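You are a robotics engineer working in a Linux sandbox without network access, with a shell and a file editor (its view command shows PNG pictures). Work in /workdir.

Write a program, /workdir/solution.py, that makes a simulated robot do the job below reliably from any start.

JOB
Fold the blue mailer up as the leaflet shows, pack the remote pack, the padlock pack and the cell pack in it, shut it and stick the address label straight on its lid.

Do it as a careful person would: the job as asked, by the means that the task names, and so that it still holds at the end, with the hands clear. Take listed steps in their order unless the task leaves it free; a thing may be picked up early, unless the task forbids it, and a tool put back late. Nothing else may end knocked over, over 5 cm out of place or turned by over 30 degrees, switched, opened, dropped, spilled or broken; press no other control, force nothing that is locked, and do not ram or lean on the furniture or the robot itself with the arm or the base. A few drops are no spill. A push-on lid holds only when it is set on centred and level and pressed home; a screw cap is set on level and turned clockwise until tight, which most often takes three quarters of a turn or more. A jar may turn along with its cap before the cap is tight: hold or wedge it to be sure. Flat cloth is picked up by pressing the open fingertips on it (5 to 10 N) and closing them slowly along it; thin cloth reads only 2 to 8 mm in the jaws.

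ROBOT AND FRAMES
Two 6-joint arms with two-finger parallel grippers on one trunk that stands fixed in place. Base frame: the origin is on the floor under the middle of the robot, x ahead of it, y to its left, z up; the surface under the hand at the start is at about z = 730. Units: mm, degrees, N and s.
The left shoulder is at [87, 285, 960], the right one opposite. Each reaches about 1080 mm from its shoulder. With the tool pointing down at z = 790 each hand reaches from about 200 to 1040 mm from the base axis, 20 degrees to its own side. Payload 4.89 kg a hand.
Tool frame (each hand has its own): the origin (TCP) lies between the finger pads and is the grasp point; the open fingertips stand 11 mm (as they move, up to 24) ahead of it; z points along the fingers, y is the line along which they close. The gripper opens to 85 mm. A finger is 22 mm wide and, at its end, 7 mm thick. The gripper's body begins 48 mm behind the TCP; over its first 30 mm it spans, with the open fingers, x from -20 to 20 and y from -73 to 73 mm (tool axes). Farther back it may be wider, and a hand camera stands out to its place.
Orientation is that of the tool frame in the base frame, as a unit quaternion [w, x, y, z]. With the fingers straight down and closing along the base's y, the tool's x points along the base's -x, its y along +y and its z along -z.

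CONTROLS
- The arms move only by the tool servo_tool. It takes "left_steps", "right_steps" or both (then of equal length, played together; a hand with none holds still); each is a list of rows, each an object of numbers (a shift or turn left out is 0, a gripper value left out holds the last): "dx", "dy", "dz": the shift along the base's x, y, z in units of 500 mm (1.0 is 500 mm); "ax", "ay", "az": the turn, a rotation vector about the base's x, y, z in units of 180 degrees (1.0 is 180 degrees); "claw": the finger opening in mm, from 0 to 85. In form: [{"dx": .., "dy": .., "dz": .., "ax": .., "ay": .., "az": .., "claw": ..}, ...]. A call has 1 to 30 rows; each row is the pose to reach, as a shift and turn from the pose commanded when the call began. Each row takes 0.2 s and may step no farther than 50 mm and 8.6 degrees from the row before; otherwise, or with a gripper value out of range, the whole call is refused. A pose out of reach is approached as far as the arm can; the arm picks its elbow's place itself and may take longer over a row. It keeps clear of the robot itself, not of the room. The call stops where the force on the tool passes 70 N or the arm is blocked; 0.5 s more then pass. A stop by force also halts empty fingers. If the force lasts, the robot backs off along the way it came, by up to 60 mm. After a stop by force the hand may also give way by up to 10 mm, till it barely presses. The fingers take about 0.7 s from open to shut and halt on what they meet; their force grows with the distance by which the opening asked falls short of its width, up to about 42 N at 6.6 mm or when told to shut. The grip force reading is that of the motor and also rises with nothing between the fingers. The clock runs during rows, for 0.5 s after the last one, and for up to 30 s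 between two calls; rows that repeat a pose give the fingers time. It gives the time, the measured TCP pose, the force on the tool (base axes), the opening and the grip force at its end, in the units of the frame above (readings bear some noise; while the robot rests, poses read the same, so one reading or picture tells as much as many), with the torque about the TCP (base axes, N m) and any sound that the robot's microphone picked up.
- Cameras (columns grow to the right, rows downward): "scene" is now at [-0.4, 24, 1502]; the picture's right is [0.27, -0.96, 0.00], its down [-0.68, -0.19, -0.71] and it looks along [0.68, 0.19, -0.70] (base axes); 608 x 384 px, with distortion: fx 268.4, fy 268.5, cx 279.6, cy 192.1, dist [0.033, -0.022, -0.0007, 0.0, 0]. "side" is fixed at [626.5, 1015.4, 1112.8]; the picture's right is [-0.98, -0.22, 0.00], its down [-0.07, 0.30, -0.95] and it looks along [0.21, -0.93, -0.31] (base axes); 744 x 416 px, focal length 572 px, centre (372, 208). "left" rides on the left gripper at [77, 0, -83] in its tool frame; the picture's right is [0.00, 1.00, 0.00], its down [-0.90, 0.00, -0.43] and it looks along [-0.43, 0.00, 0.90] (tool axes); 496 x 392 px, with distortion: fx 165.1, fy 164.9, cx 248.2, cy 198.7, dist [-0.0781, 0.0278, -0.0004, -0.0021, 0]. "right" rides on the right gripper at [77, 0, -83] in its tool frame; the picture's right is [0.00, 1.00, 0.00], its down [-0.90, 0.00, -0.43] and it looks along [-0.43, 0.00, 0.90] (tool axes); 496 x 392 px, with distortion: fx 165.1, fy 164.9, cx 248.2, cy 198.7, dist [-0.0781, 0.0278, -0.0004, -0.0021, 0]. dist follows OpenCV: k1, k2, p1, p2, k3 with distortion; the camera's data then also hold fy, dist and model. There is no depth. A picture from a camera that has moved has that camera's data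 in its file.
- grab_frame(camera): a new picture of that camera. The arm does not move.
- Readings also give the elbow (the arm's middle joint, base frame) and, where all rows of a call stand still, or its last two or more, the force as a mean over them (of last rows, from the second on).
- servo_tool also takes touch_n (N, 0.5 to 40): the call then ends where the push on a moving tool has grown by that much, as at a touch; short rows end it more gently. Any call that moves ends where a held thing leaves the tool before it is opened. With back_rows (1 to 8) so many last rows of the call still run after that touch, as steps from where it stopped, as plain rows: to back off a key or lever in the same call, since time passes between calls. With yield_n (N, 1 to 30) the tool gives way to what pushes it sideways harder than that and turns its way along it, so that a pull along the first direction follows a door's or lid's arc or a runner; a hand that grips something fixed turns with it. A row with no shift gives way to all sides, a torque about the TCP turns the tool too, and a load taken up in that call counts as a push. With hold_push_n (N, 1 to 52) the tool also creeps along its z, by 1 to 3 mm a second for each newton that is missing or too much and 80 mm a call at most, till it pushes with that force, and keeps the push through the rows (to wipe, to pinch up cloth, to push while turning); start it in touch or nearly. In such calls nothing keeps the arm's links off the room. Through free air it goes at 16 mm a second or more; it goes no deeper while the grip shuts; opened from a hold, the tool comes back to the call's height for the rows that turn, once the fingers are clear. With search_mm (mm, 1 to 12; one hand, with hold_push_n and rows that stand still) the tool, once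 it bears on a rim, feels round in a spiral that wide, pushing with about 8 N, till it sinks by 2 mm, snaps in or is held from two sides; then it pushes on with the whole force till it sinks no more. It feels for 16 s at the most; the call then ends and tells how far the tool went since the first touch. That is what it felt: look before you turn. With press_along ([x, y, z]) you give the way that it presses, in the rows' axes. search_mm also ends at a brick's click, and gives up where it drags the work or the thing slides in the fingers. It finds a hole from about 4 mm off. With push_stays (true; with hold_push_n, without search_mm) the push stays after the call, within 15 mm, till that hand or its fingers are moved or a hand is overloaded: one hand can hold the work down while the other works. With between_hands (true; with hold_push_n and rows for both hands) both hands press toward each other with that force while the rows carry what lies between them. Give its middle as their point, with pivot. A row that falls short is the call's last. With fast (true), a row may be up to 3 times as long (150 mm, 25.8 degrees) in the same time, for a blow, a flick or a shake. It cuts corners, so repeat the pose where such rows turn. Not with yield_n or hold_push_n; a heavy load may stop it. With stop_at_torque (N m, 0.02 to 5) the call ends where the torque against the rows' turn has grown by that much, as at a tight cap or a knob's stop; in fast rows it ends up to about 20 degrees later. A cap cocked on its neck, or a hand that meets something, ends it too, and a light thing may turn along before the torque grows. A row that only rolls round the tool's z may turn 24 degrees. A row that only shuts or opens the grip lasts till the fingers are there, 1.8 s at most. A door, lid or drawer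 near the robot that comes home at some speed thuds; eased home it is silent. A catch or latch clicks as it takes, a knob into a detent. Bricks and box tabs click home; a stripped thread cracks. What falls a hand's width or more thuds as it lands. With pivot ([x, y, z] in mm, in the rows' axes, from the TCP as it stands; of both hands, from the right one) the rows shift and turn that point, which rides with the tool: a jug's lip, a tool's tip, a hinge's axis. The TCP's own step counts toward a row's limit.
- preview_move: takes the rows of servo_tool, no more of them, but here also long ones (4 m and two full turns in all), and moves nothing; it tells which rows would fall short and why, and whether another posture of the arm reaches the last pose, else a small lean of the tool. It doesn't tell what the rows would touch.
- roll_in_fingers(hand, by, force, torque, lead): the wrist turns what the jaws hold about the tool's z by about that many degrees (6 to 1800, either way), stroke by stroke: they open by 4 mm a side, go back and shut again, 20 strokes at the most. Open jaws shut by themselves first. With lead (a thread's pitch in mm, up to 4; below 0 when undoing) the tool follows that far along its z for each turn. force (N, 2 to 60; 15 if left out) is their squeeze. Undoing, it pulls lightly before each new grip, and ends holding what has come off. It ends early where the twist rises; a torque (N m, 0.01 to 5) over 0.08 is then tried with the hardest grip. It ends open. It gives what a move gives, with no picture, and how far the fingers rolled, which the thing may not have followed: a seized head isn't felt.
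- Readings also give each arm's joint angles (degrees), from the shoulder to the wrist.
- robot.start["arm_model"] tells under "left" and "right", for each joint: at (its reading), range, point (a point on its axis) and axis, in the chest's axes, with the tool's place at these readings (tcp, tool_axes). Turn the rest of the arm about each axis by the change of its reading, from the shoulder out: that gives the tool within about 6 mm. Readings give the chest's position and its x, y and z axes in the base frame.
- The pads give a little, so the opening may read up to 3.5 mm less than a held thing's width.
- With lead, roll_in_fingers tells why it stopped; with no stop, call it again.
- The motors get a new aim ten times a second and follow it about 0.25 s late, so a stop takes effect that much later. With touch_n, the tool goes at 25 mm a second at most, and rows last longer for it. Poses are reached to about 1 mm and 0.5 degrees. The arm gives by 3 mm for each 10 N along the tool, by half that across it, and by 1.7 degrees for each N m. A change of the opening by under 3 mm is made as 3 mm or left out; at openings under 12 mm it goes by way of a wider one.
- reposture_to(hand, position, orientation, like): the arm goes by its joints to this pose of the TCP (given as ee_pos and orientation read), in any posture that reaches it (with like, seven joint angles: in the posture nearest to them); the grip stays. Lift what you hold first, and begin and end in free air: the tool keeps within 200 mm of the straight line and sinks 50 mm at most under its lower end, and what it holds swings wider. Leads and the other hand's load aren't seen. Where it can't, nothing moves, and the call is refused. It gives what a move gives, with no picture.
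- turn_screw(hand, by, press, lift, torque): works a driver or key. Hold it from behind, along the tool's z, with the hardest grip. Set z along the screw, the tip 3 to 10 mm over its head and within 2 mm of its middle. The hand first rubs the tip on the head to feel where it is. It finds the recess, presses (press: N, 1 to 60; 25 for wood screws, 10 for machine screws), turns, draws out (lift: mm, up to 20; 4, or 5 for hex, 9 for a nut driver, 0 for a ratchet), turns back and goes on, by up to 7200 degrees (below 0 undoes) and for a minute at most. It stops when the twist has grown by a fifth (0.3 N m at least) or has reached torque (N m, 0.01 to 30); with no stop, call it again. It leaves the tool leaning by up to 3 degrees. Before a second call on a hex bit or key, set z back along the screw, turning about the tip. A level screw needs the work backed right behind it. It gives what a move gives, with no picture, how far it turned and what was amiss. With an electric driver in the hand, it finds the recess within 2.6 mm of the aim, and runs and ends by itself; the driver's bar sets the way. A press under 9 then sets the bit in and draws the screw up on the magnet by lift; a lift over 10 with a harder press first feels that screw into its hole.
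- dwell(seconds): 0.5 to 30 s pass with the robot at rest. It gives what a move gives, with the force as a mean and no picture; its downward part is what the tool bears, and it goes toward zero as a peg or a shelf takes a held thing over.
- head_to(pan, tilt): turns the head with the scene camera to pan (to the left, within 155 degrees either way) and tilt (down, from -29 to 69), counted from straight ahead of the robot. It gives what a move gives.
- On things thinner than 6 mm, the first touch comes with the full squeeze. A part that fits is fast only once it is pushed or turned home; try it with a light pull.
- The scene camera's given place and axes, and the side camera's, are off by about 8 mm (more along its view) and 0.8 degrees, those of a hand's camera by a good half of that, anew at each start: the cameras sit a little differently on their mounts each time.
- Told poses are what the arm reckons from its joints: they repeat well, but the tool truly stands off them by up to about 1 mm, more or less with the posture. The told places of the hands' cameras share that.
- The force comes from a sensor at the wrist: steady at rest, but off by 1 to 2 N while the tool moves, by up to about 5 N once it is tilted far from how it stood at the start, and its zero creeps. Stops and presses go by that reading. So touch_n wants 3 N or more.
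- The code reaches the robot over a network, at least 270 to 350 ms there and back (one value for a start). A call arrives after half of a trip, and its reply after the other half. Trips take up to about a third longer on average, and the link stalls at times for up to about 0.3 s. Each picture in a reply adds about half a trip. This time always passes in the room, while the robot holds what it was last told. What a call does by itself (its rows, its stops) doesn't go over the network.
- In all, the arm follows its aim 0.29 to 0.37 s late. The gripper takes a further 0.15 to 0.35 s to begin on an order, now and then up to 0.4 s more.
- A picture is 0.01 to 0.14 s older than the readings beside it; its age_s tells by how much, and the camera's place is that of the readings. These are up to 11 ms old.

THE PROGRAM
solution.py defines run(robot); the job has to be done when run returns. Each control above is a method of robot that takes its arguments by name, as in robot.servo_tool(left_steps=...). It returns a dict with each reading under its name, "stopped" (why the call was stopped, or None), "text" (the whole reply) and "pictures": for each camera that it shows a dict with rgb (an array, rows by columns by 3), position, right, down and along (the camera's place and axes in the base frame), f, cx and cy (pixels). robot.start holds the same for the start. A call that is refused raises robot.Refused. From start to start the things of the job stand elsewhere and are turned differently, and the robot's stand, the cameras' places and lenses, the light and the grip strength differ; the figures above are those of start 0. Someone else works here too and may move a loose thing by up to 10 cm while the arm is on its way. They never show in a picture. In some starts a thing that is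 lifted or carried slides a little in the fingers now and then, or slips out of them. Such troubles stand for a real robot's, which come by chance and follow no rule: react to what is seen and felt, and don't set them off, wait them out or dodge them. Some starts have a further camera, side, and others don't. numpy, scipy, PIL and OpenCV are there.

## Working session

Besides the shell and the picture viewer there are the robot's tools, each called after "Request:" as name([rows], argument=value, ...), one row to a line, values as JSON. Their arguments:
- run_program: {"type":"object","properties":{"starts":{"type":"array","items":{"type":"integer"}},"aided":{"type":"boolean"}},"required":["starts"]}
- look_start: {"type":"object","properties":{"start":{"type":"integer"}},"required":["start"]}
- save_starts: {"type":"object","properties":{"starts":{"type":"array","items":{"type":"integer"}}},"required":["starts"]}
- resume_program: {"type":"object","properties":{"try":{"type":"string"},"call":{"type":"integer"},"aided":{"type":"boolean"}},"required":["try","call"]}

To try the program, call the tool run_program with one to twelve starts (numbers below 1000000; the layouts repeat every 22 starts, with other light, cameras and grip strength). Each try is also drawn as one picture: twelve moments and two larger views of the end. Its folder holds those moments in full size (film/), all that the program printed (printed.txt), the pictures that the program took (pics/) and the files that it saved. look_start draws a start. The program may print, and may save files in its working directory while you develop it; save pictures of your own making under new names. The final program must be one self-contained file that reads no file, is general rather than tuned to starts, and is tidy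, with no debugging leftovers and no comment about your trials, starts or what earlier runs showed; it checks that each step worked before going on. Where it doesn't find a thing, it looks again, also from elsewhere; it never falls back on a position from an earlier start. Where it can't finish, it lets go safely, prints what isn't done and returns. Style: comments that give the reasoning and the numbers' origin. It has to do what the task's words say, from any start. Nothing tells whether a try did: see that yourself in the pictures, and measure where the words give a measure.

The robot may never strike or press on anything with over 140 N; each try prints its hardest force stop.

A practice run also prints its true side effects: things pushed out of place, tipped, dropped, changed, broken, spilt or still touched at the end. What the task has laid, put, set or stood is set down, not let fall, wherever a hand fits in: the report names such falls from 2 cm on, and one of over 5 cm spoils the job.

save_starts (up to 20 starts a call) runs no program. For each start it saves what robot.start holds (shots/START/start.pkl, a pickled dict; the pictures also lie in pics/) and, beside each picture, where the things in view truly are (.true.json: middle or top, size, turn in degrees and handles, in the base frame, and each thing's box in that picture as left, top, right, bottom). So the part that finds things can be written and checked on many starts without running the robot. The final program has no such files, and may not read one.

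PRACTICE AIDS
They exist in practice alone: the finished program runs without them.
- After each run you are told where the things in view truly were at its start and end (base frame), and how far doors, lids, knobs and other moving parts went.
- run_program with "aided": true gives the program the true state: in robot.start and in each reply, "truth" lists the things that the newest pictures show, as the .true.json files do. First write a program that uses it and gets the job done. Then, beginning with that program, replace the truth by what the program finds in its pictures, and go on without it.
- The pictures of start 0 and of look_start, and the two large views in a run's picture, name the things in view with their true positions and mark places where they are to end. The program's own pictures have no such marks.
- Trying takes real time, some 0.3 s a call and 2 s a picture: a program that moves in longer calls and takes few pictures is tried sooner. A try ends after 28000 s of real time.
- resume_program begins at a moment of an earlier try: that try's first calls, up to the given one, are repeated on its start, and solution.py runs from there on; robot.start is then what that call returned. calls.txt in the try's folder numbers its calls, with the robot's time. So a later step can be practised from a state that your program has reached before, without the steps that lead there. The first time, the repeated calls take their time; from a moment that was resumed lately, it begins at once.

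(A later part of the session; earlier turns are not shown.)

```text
Could not clear the work place: the cell pack is not in the right hand.
The label lies 1 mm from the middle of the lid, turned by 0 degrees.
The mailer is folded, packed, shut and labelled.

start 198: the program ran to its end; ended at 917 s after 452 calls; force stops 0; side effects: none; picture: runs/083_start198/film.png
truly, at the start (base frame, mm): blue mailer middle [742.0, 211.0, 731.0], turned -62.0 degrees; remote pack middle [671.0, 32.0, 739.0], turned 67.0 degrees; blue mailer inside top [745.0, 213.0, 733.0], turned -62.0 degrees; padlock pack middle [775.0, -34.0, 738.0], turned 85.0 degrees; cell pack middle [976.0, 58.0, 738.0], turned -58.0 degrees; address label middle [851.0, 463.0, 806.0], turned -62.0 degrees; blue mailer left inner wall middle [651.0, 382.0, 731.0], turned to -0.0 degrees (shut 90.0, open 0.0); blue mailer left wall top middle [667.0, 352.0, 731.0], turned to -0.0 degrees (shut 90.0, open 0.0); blue mailer left outer wall middle [684.0, 322.0, 731.0], turned to -0.0 degrees (shut 90.0, open 0.0); blue mailer left back ear middle [762.0, 349.0, 731.0], turned to 0.0 degrees (shut 90.0, open 0.0); blue mailer left front ear middle [617.0, 273.0, 731.0], turned to -0.0 degrees (shut 90.0, open 0.0); blue mailer left lid wing middle [838.0, 381.0, 731.0], turned to 0.0 degrees (shut 90.0, open 0.0); green lead middle [727.0, -120.0, 734.0]; black lead middle [727.0, -225.0, 734.0]; label feeder middle [905.0, 492.0, 767.0], turned -62.0 degrees; blue mailer back wall middle [815.0, 250.0, 731.0], turned to -0.0 degrees (shut 90.0, open 0.0)
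truly, at the end (base frame, mm): blue mailer middle [687.0, 219.0, 731.0], turned -90.0 degrees; remote pack middle [693.0, 268.0, 742.0], turned 90.0 degrees; blue mailer inside top [691.0, 219.0, 733.0], turned -90.0 degrees; padlock pack middle [692.0, 170.0, 741.0], turned 89.0 degrees; cell pack middle [692.0, 215.0, 741.0], turned -91.0 degrees; address label middle [690.0, 218.0, 794.0], turned -90.0 degrees; blue mailer left wall top middle [688.0, 309.0, 794.0], turned to 91.6 degrees (shut 90.0, open 0.0); blue mailer left front ear middle [659.0, 309.0, 762.0], turned to 89.4 degrees (shut 90.0, open 0.0); blue mailer left outer wall middle [688.0, 312.0, 763.0], turned to 89.6 degrees (shut 90.0, open 0.0); blue mailer left lid wing middle [689.0, 299.0, 769.0], turned to 94.0 degrees (shut 90.0, open 0.0); blue mailer left inner wall middle [688.0, 305.0, 764.0], turned to 87.8 degrees (shut 90.0, open 0.0); blue mailer left back ear middle [716.0, 309.0, 761.0], turned to 89.5 degrees (shut 90.0, open 0.0); white lead middle [726.0, -330.0, 734.0]; blue mailer lid middle [688.0, 219.0, 792.0], turned to 91.5 degrees (shut 90.0, open 0.0); blue mailer front wall middle [635.0, 219.0, 763.0], turned to 89.3 degrees (shut 90.0, open 0.0); blue mailer tuck flap middle [638.0, 219.0, 762.0], turned to 88.1 degrees (shut 90.0, open 0.0)
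truly, parts that move: blue mailer left inner wall turns from 90 (shut) to 0 (open) degrees: -0 at the start, -0 to 109.9 on the way, 87.8 at the end; blue mailer left wall top turns from 90 (shut) to 0 (open) degrees: -0 at the start, -0 to 99.4 on the way, 91.6 at the end; blue mailer left outer wall turns from 90 (shut) to 0 (open) degrees: -0 at the start, -0 to 90.4 on the way, 89.6 at the end; blue mailer left back ear turns from 90 (shut) to 0 (open) degrees: 0 at the start, -12 to 172 on the way, 89.5 at the end; blue mailer left front ear turns from 90 (shut) to 0 (open) degrees: -0 at the start, -0 to 171.1 on the way, 89.4 at the end; blue mailer left lid wing turns from 90 (shut) to 0 (open) degrees: 0 at the start, -1.2 to 163.5 on the way, 94 at the end; blue mailer back wall turns from 90 (shut) to 0 (open) degrees: -0 at the start, -0 to 148.4 on the way, 91.2 at the end; blue mailer right outer wall turns from 90 (shut) to 0 (open) degrees: -0 at the start, -0 to 90.4 on the way, 89.6 at the end
The label lies 2 mm from the middle of the lid, turned by 1 degrees.
The mailer is folded, packed, shut and labelled.

start 199: the program ran to its end; ended at 933 s after 452 calls; force stops 0; side effects: none; picture: runs/083_start199/film.png
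truly, at the start (base frame, mm): blue mailer middle [754.0, 283.0, 731.0], turned -104.0 degrees; remote pack middle [760.0, -53.0, 739.0], turned 91.0 degrees; blue mailer inside top [758.0, 282.0, 733.0], turned -104.0 degrees; padlock pack middle [923.0, 15.0, 738.0], turned -31.0 degrees; cell pack middle [1010.0, 44.0, 738.0], turned 101.0 degrees; address label middle [970.0, 467.0, 806.0], turned -76.0 degrees; blue mailer left front ear middle [701.0, 412.0, 731.0], turned to -0.0 degrees (shut 90.0, open 0.0); blue mailer front wall middle [674.0, 302.0, 731.0], turned to 0.0 degrees (shut 90.0, open 0.0); blue mailer left wall top middle [791.0, 439.0, 731.0], turned to -0.0 degrees (shut 90.0, open 0.0); blue mailer left outer wall middle [783.0, 405.0, 731.0], turned to -0.0 degrees (shut 90.0, open 0.0); blue mailer left inner wall middle [799.0, 472.0, 731.0], turned to -0.0 degrees (shut 90.0, open 0.0); green lead middle [777.0, -120.0, 734.0]; black lead middle [777.0, -225.0, 734.0]; blue mailer left back ear middle [860.0, 373.0, 731.0], turned to 0.0 degrees (shut 90.0, open 0.0); blue mailer right front ear middle [648.0, 193.0, 731.0], turned to -0.0 degrees (shut 90.0, open 0.0); blue mailer right inner wall middle [709.0, 95.0, 731.0], turned to -0.0 degrees (shut 90.0, open 0.0)
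truly, at the end (base frame, mm): blue mailer middle [727.0, 223.0, 731.0], turned -90.0 degrees; remote pack middle [734.0, 270.0, 742.0], turned 90.0 degrees; blue mailer inside top [731.0, 223.0, 733.0], turned -90.0 degrees; padlock pack middle [735.0, 174.0, 741.0], turned -90.0 degrees; cell pack middle [734.0, 218.0, 741.0], turned 90.0 degrees; address label middle [729.0, 223.0, 794.0], turned -90.0 degrees; blue mailer left wall top middle [727.0, 313.0, 794.0], turned to 91.0 degrees (shut 90.0, open 0.0); blue mailer left front ear middle [698.0, 313.0, 762.0], turned to 89.4 degrees (shut 90.0, open 0.0); blue mailer left outer wall middle [727.0, 317.0, 763.0], turned to 89.6 degrees (shut 90.0, open 0.0); blue mailer left lid wing middle [728.0, 304.0, 769.0], turned to 92.7 degrees (shut 90.0, open 0.0); blue mailer left inner wall middle [727.0, 309.0, 764.0], turned to 88.3 degrees (shut 90.0, open 0.0); blue mailer left back ear middle [755.0, 313.0, 761.0], turned to 89.5 degrees (shut 90.0, open 0.0); blue mailer lid middle [727.0, 223.0, 792.0], turned to 91.5 degrees (shut 90.0, open 0.0); white lead middle [776.0, -330.0, 734.0]; blue mailer front wall middle [675.0, 223.0, 763.0], turned to 89.3 degrees (shut 90.0, open 0.0); blue mailer tuck flap middle [678.0, 223.0, 762.0], turned to 88.1 degrees (shut 90.0, open 0.0)
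truly, parts that move: blue mailer left front ear turns from 90 (shut) to 0 (open) degrees: -0 at the start, -0 to 171.2 on the way, 89.4 at the end; blue mailer front wall turns from 90 (shut) to 0 (open) degrees: 0 at the start, 0 to 95.1 on the way, 89.3 at the end; blue mailer left wall top turns from 90 (shut) to 0 (open) degrees: -0 at the start, -0 to 99.4 on the way, 91 at the end; blue mailer left outer wall turns from 90 (shut) to 0 (open) degrees: -0 at the start, -0 to 90.4 on the way, 89.6 at the end; blue mailer left inner wall turns from 90 (shut) to 0 (open) degrees: -0 at the start, -0 to 109.7 on the way, 88.3 at the end; blue mailer left back ear turns from 90 (shut) to 0 (open) degrees: 0 at the start, -12 to 172 on the way, 89.5 at the end; blue mailer right front ear turns from 90 (shut) to 0 (open) degrees: -0 at the start, -0 to 172 on the way, 89.4 at the end; blue mailer right inner wall turns from 90 (shut) to 0 (open) degrees: -0 at the start, -0 to 106.1 on the way, 90.3 at the end
The label lies 2 mm from the middle of the lid, turned by 0 degrees.
The mailer is folded, packed, shut and labelled.

start 200: the program ran to its end; ended at 884 s after 432 calls; force stops 0; side effects: none; picture: runs/083_start200/film.png
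truly, at the start (base frame, mm): blue mailer middle [773.0, 171.0, 731.0], turned -91.0 degrees; remote pack middle [723.0, -89.0, 739.0], turned -84.0 degrees; blue mailer inside top [777.0, 171.0, 733.0], turned -91.0 degrees; padlock pack middle [910.0, -1.0, 738.0], turned 45.0 degrees; cell pack middle [658.0, 10.0, 738.0], turned -90.0 degrees; address label middle [926.0, 446.0, 806.0], turned -72.0 degrees; green lead middle [727.0, -170.0, 734.0]; black lead middle [726.0, -275.0, 734.0]; green plug middle [828.0, -144.0, 737.0], turned -90.0 degrees; blue mailer right inner wall middle [769.0, -23.0, 731.0], turned to -0.0 degrees (shut 90.0, open 0.0); green plug middle [828.0, -196.0, 737.0], turned -90.0 degrees; black plug middle [818.0, -249.0, 737.0], turned -90.0 degrees; blue mailer right wall top middle [770.0, 11.0, 731.0], turned to -0.0 degrees (shut 90.0, open 0.0); blue mailer right front ear middle [689.0, 60.0, 731.0], turned to -0.0 degrees (shut 90.0, open 0.0); blue mailer right outer wall middle [770.0, 46.0, 731.0], turned to -0.0 degrees (shut 90.0, open 0.0); black plug middle [818.0, -301.0, 737.0], turned -90.0 degrees
truly, at the end (base frame, mm): blue mailer middle [683.0, 216.0, 731.0], turned -91.0 degrees; remote pack middle [690.0, 264.0, 742.0], turned -91.0 degrees; blue mailer inside top [687.0, 216.0, 733.0], turned -91.0 degrees; padlock pack middle [688.0, 166.0, 741.0], turned 89.0 degrees; cell pack middle [688.0, 213.0, 741.0], turned -91.0 degrees; address label middle [685.0, 217.0, 794.0], turned -91.0 degrees; blue mailer left wall top middle [684.0, 307.0, 794.0], turned to 93.4 degrees (shut 90.0, open 0.0); blue mailer left front ear middle [655.0, 307.0, 762.0], turned to 89.4 degrees (shut 90.0, open 0.0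); blue mailer left outer wall middle [684.0, 310.0, 763.0], turned to 89.6 degrees (shut 90.0, open 0.0); blue mailer left lid wing middle [686.0, 297.0, 769.0], turned to 93.1 degrees (shut 90.0, open 0.0); blue mailer left inner wall middle [684.0, 303.0, 763.0], turned to 85.9 degrees (shut 90.0, open 0.0); blue mailer left back ear middle [713.0, 306.0, 761.0], turned to 89.5 degrees (shut 90.0, open 0.0); white lead middle [726.0, -380.0, 734.0]; blue mailer lid middle [683.0, 216.0, 792.0], turned to 91.5 degrees (shut 90.0, open 0.0); black lead middle [726.0, -275.0, 734.0]; blue mailer front wall middle [631.0, 217.0, 763.0], turned to 89.2 degrees (shut 90.0, open 0.0)
truly, parts that move: blue mailer right inner wall turns from 90 (shut) to 0 (open) degrees: -0 at the start, -0 to 109.4 on the way, 88.2 at the end; blue mailer right wall top turns from 90 (shut) to 0 (open) degrees: -0 at the start, -0 to 98.4 on the way, 91.1 at the end; blue mailer right front ear turns from 90 (shut) to 0 (open) degrees: -0 at the start, -0 to 172 on the way, 89.4 at the end; blue mailer right outer wall turns from 90 (shut) to 0 (open) degrees: -0 at the start, -0 to 90.4 on the way, 89.6 at the end; blue mailer left front ear turns from 90 (shut) to 0 (open) degrees: -0 at the start, -0 to 172 on the way, 89.4 at the end; blue mailer front wall turns from 90 (shut) to 0 (open) degrees: 0 at the start, 0 to 95.5 on the way, 89.2 at the end; blue mailer left inner wall turns from 90 (shut) to 0 (open) degrees: -0 at the start, -0 to 109.5 on the way, 85.9 at the end; blue mailer left wall top turns from 90 (shut) to 0 (open) degrees: -0 at the start, -0 to 99.3 on the way, 93.4 at the end
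The label lies 2 mm from the middle of the lid, turned by -0 degrees.
The mailer is folded, packed, shut and labelled.

start 201: the program ran to its end; ended at 916 s after 477 calls; force stops 0; side effects: none; picture: runs/083_start201/film.png
truly, at the start (base frame, mm): blue mailer middle [752.0, 160.0, 731.0], turned -103.0 degrees; remote pack middle [691.0, -87.0, 739.0], turned -99.0 degrees; blue mailer inside top [756.0, 160.0, 733.0], turned -103.0 degrees; padlock pack middle [924.0, -86.0, 738.0], turned 93.0 degrees; cell pack middle [839.0, -70.0, 738.0], turned 85.0 degrees; address label middle [914.0, 462.0, 806.0], turned -98.0 degrees; blue mailer left front ear middle [698.0, 288.0, 731.0], turned to -0.0 degrees (shut 90.0, open 0.0); blue mailer left wall top middle [788.0, 316.0, 731.0], turned to -0.0 degrees (shut 90.0, open 0.0); blue mailer left outer wall middle [780.0, 282.0, 731.0], turned to -0.0 degrees (shut 90.0, open 0.0); blue mailer left inner wall middle [796.0, 349.0, 731.0], turned to -0.0 degrees (shut 90.0, open 0.0); blue mailer front wall middle [672.0, 179.0, 731.0], turned to 0.0 degrees (shut 90.0, open 0.0); green lead middle [727.0, -170.0, 734.0]; black lead middle [726.0, -275.0, 734.0]; blue mailer left back ear middle [857.0, 252.0, 731.0], turned to 0.0 degrees (shut 90.0, open 0.0); blue mailer right inner wall middle [709.0, -28.0, 731.0], turned to -0.0 degrees (shut 90.0, open 0.0); white lead middle [726.0, -380.0, 734.0]
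truly, at the end (base frame, mm): blue mailer middle [691.0, 216.0, 731.0], turned -91.0 degrees; remote pack middle [696.0, 264.0, 742.0], turned -92.0 degrees; blue mailer inside top [695.0, 216.0, 733.0], turned -91.0 degrees; padlock pack middle [695.0, 167.0, 741.0], turned 90.0 degrees; cell pack middle [695.0, 211.0, 741.0], turned 86.0 degrees; address label middle [693.0, 216.0, 794.0], turned -90.0 degrees; blue mailer left wall top middle [692.0, 306.0, 794.0], turned to 92.4 degrees (shut 90.0, open 0.0); blue mailer left front ear middle [663.0, 306.0, 762.0], turned to 89.4 degrees (shut 90.0, open 0.0); blue mailer left outer wall middle [692.0, 309.0, 763.0], turned to 89.6 degrees (shut 90.0, open 0.0); blue mailer left lid wing middle [693.0, 297.0, 769.0], turned to 92.7 degrees (shut 90.0, open 0.0); blue mailer left inner wall middle [692.0, 302.0, 764.0], turned to 86.9 degrees (shut 90.0, open 0.0); blue mailer left back ear middle [720.0, 306.0, 761.0], turned to 89.5 degrees (shut 90.0, open 0.0); white lead middle [726.0, -380.0, 734.0]; blue mailer lid middle [691.0, 216.0, 792.0], turned to 91.5 degrees (shut 90.0, open 0.0); black lead middle [726.0, -275.0, 734.0]; blue mailer front wall middle [639.0, 217.0, 763.0], turned to 89.3 degrees (shut 90.0, open 0.0)
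truly, parts that move: blue mailer left front ear turns from 90 (shut) to 0 (open) degrees: -0 at the start, -0 to 171.9 on the way, 89.4 at the end; blue mailer left wall top turns from 90 (shut) to 0 (open) degrees: -0 at the start, -0 to 99.4 on the way, 92.4 at the end; blue mailer left outer wall turns from 90 (shut) to 0 (open) degrees: -0 at the start, -0 to 90.4 on the way, 89.6 at the end; blue mailer left inner wall turns from 90 (shut) to 0 (open) degrees: -0 at the start, -0 to 109.7 on the way, 86.9 at the end; blue mailer front wall turns from 90 (shut) to 0 (open) degrees: 0 at the start, 0 to 95.9 on the way, 89.3 at the end; blue mailer left back ear turns from 90 (shut) to 0 (open) degrees: 0 at the start, -14.1 to 172 on the way, 89.5 at the end; blue mailer right inner wall turns from 90 (shut) to 0 (open) degrees: -0 at the start, -0 to 109.4 on the way, 89.1 at the end; blue mailer back wall turns from 90 (shut) to 0 (open) degrees: -0 at the start, -0 to 149.4 on the way, 91.1 at the end
The label lies 2 mm from the middle of the lid, turned by 1 degrees.
The mailer is folded, packed, shut and labelled.

start 202: the program ran to its end; ended at 973 s after 512 calls; force stops 0; side effects: none; picture: runs/083_start202/film.png
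truly, at the start (base frame, mm): blue mailer middle [753.0, 316.0, 731.0], turned -85.0 degrees; remote pack middle [691.0, 101.0, 739.0], turned -3.0 degrees; blue mailer inside top [757.0, 316.0, 733.0], turned -85.0 degrees; padlock pack middle [770.0, 15.0, 738.0], turned -48.0 degrees; cell pack middle [1008.0, 184.0, 738.0], turned -40.0 degrees; address label middle [940.0, 577.0, 806.0], turned -113.0 degrees; blue mailer left front ear middle [662.0, 421.0, 731.0], turned to -0.0 degrees (shut 90.0, open 0.0); blue mailer front wall middle [670.0, 309.0, 731.0], turned to 0.0 degrees (shut 90.0, open 0.0); blue mailer left outer wall middle [742.0, 441.0, 731.0], turned to -0.0 degrees (shut 90.0, open 0.0); blue mailer left wall top middle [739.0, 475.0, 731.0], turned to -0.0 degrees (shut 90.0, open 0.0); blue mailer left inner wall middle [737.0, 509.0, 731.0], turned to -0.0 degrees (shut 90.0, open 0.0); blue mailer right front ear middle [681.0, 197.0, 731.0], turned to -0.0 degrees (shut 90.0, open 0.0); green lead middle [777.0, -70.0, 734.0]; blue mailer left back ear middle [825.0, 435.0, 731.0], turned to 0.0 degrees (shut 90.0, open 0.0); black lead middle [777.0, -175.0, 734.0]; blue mailer right outer wall middle [763.0, 191.0, 731.0], turned to -0.0 degrees (shut 90.0, open 0.0)
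truly, at the end (base frame, mm): blue mailer middle [717.0, 217.0, 731.0], turned -90.0 degrees; remote pack middle [724.0, 265.0, 742.0], turned -91.0 degrees; blue mailer inside top [721.0, 217.0, 733.0], turned -90.0 degrees; padlock pack middle [725.0, 168.0, 741.0], turned -90.0 degrees; cell pack middle [723.0, 212.0, 741.0], turned -89.0 degrees; address label middle [720.0, 219.0, 794.0], turned -91.0 degrees; blue mailer left wall top middle [718.0, 308.0, 794.0], turned to 93.7 degrees (shut 90.0, open 0.0); blue mailer left front ear middle [688.0, 308.0, 762.0], turned to 89.4 degrees (shut 90.0, open 0.0); blue mailer left outer wall middle [718.0, 311.0, 763.0], turned to 89.6 degrees (shut 90.0, open 0.0); blue mailer left lid wing middle [719.0, 298.0, 769.0], turned to 93.4 degrees (shut 90.0, open 0.0); blue mailer left inner wall middle [718.0, 304.0, 763.0], turned to 85.6 degrees (shut 90.0, open 0.0); blue mailer left back ear middle [746.0, 307.0, 761.0], turned to 89.5 degrees (shut 90.0, open 0.0); blue mailer lid middle [718.0, 217.0, 792.0], turned to 91.5 degrees (shut 90.0, open 0.0); blue mailer front wall middle [666.0, 217.0, 763.0], turned to 89.3 degrees (shut 90.0, open 0.0); blue mailer tuck flap middle [669.0, 217.0, 762.0], turned to 88.1 degrees (shut 90.0, open 0.0); white lead middle [776.0, -280.0, 734.0]
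truly, parts that move: blue mailer left front ear turns from 90 (shut) to 0 (open) degrees: -0 at the start, -0 to 172 on the way, 89.4 at the end; blue mailer front wall turns from 90 (shut) to 0 (open) degrees: 0 at the start, 0 to 95.5 on the way, 89.3 at the end; blue mailer left outer wall turns from 90 (shut) to 0 (open) degrees: -0 at the start, -0 to 90.4 on the way, 89.6 at the end; blue mailer left wall top turns from 90 (shut) to 0 (open) degrees: -0 at the start, -0 to 99.4 on the way, 93.7 at the end; blue mailer left inner wall turns from 90 (shut) to 0 (open) degrees: -0 at the start, -0 to 109.5 on the way, 85.6 at the end; blue mailer right front ear turns from 90 (shut) to 0 (open) degrees: -0 at the start, -0 to 172 on the way, 89.4 at the end; blue mailer left back ear turns from 90 (shut) to 0 (open) degrees: 0 at the start, -14.2 to 172 on the way, 89.5 at the end; blue mailer right outer wall turns from 90 (shut) to 0 (open) degrees: -0 at the start, -1 to 90.4 on the way, 89.6 at the end
Could not clear the work place: a pose was out of reach.
The label lies 2 mm from the middle of the lid, turned by -1 degrees.
The mailer is folded, packed, shut and labelled.

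start 203: the program ran to its end; ended at 941 s after 468 calls; force stops 0; side effects: none; picture: runs/083_start203/film.png
truly, at the start (base frame, mm): blue mailer middle [705.0, 253.0, 731.0], turned -81.0 degrees; remote pack middle [650.0, 16.0, 739.0], turned -17.0 degrees; blue mailer inside top [709.0, 254.0, 733.0], turned -81.0 degrees; padlock pack middle [793.0, -25.0, 738.0], turned -109.0 degrees; cell pack middle [881.0, 30.0, 738.0], turned 25.0 degrees; address label middle [896.0, 514.0, 806.0], turned -102.0 degrees; green lead middle [727.0, -120.0, 734.0]; blue mailer left wall top middle [681.0, 411.0, 731.0], turned to -0.0 degrees (shut 90.0, open 0.0); blue mailer left inner wall middle [676.0, 445.0, 731.0], turned to -0.0 degrees (shut 90.0, open 0.0); blue mailer left outer wall middle [686.0, 377.0, 731.0], turned to -0.0 degrees (shut 90.0, open 0.0); blue mailer left front ear middle [608.0, 352.0, 731.0], turned to -0.0 degrees (shut 90.0, open 0.0); black lead middle [727.0, -225.0, 734.0]; blue mailer left back ear middle [769.0, 376.0, 731.0], turned to 0.0 degrees (shut 90.0, open 0.0); blue mailer right inner wall middle [734.0, 61.0, 731.0], turned to -0.0 degrees (shut 90.0, open 0.0); green plug middle [828.0, -94.0, 737.0], turned -90.0 degrees; green plug middle [828.0, -146.0, 737.0], turned -90.0 degrees
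truly, at the end (base frame, mm): blue mailer middle [686.0, 217.0, 731.0], turned -89.0 degrees; remote pack middle [692.0, 265.0, 742.0], turned -89.0 degrees; blue mailer inside top [690.0, 217.0, 733.0], turned -89.0 degrees; padlock pack middle [694.0, 168.0, 741.0], turned -88.0 degrees; cell pack middle [692.0, 213.0, 741.0], turned -89.0 degrees; address label middle [688.0, 218.0, 794.0], turned -91.0 degrees; blue mailer left wall top middle [685.0, 308.0, 794.0], turned to 91.9 degrees (shut 90.0, open 0.0); blue mailer left front ear middle [656.0, 307.0, 762.0], turned to 89.4 degrees (shut 90.0, open 0.0); blue mailer left outer wall middle [685.0, 311.0, 763.0], turned to 89.6 degrees (shut 90.0, open 0.0); blue mailer left lid wing middle [687.0, 298.0, 769.0], turned to 94.6 degrees (shut 90.0, open 0.0); blue mailer left inner wall middle [685.0, 304.0, 764.0], turned to 87.4 degrees (shut 90.0, open 0.0); blue mailer left back ear middle [713.0, 308.0, 761.0], turned to 89.5 degrees (shut 90.0, open 0.0); white lead middle [726.0, -330.0, 734.0]; blue mailer lid middle [687.0, 217.0, 792.0], turned to 91.5 degrees (shut 90.0, open 0.0); blue mailer front wall middle [634.0, 217.0, 763.0], turned to 89.3 degrees (shut 90.0, open 0.0); blue mailer tuck flap middle [637.0, 217.0, 762.0], turned to 88.1 degrees (shut 90.0, open 0.0)
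truly, parts that move: blue mailer left wall top turns from 90 (shut) to 0 (open) degrees: -0 at the start, -0 to 99.4 on the way, 91.9 at the end; blue mailer left inner wall turns from 90 (shut) to 0 (open) degrees: -0 at the start, -0 to 109.6 on the way, 87.4 at the end; blue mailer left outer wall turns from 90 (shut) to 0 (open) degrees: -0 at the start, -0 to 90.4 on the way, 89.6 at the end; blue mailer left front ear turns from 90 (shut) to 0 (open) degrees: -0 at the start, -0 to 172 on the way, 89.4 at the end; blue mailer left back ear turns from 90 (shut) to 0 (open) degrees: 0 at the start, -13.2 to 172 on the way, 89.5 at the end; blue mailer right inner wall turns from 90 (shut) to 0 (open) degrees: -0 at the start, -0 to 109.6 on the way, 87.7 at the end; blue mailer front wall turns from 90 (shut) to 0 (open) degrees: 0 at the start, 0 to 95.4 on the way, 89.3 at the end; blue mailer left lid wing turns from 90 (shut) to 0 (open) degrees: 0 at the start, -0.5 to 164.2 on the way, 94.6 at the end
Could not clear the work place: something slipped out of the right hand.
The label lies 3 mm from the middle of the lid, turned by -2 degrees.
The mailer is folded, packed, shut and labelled.
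```

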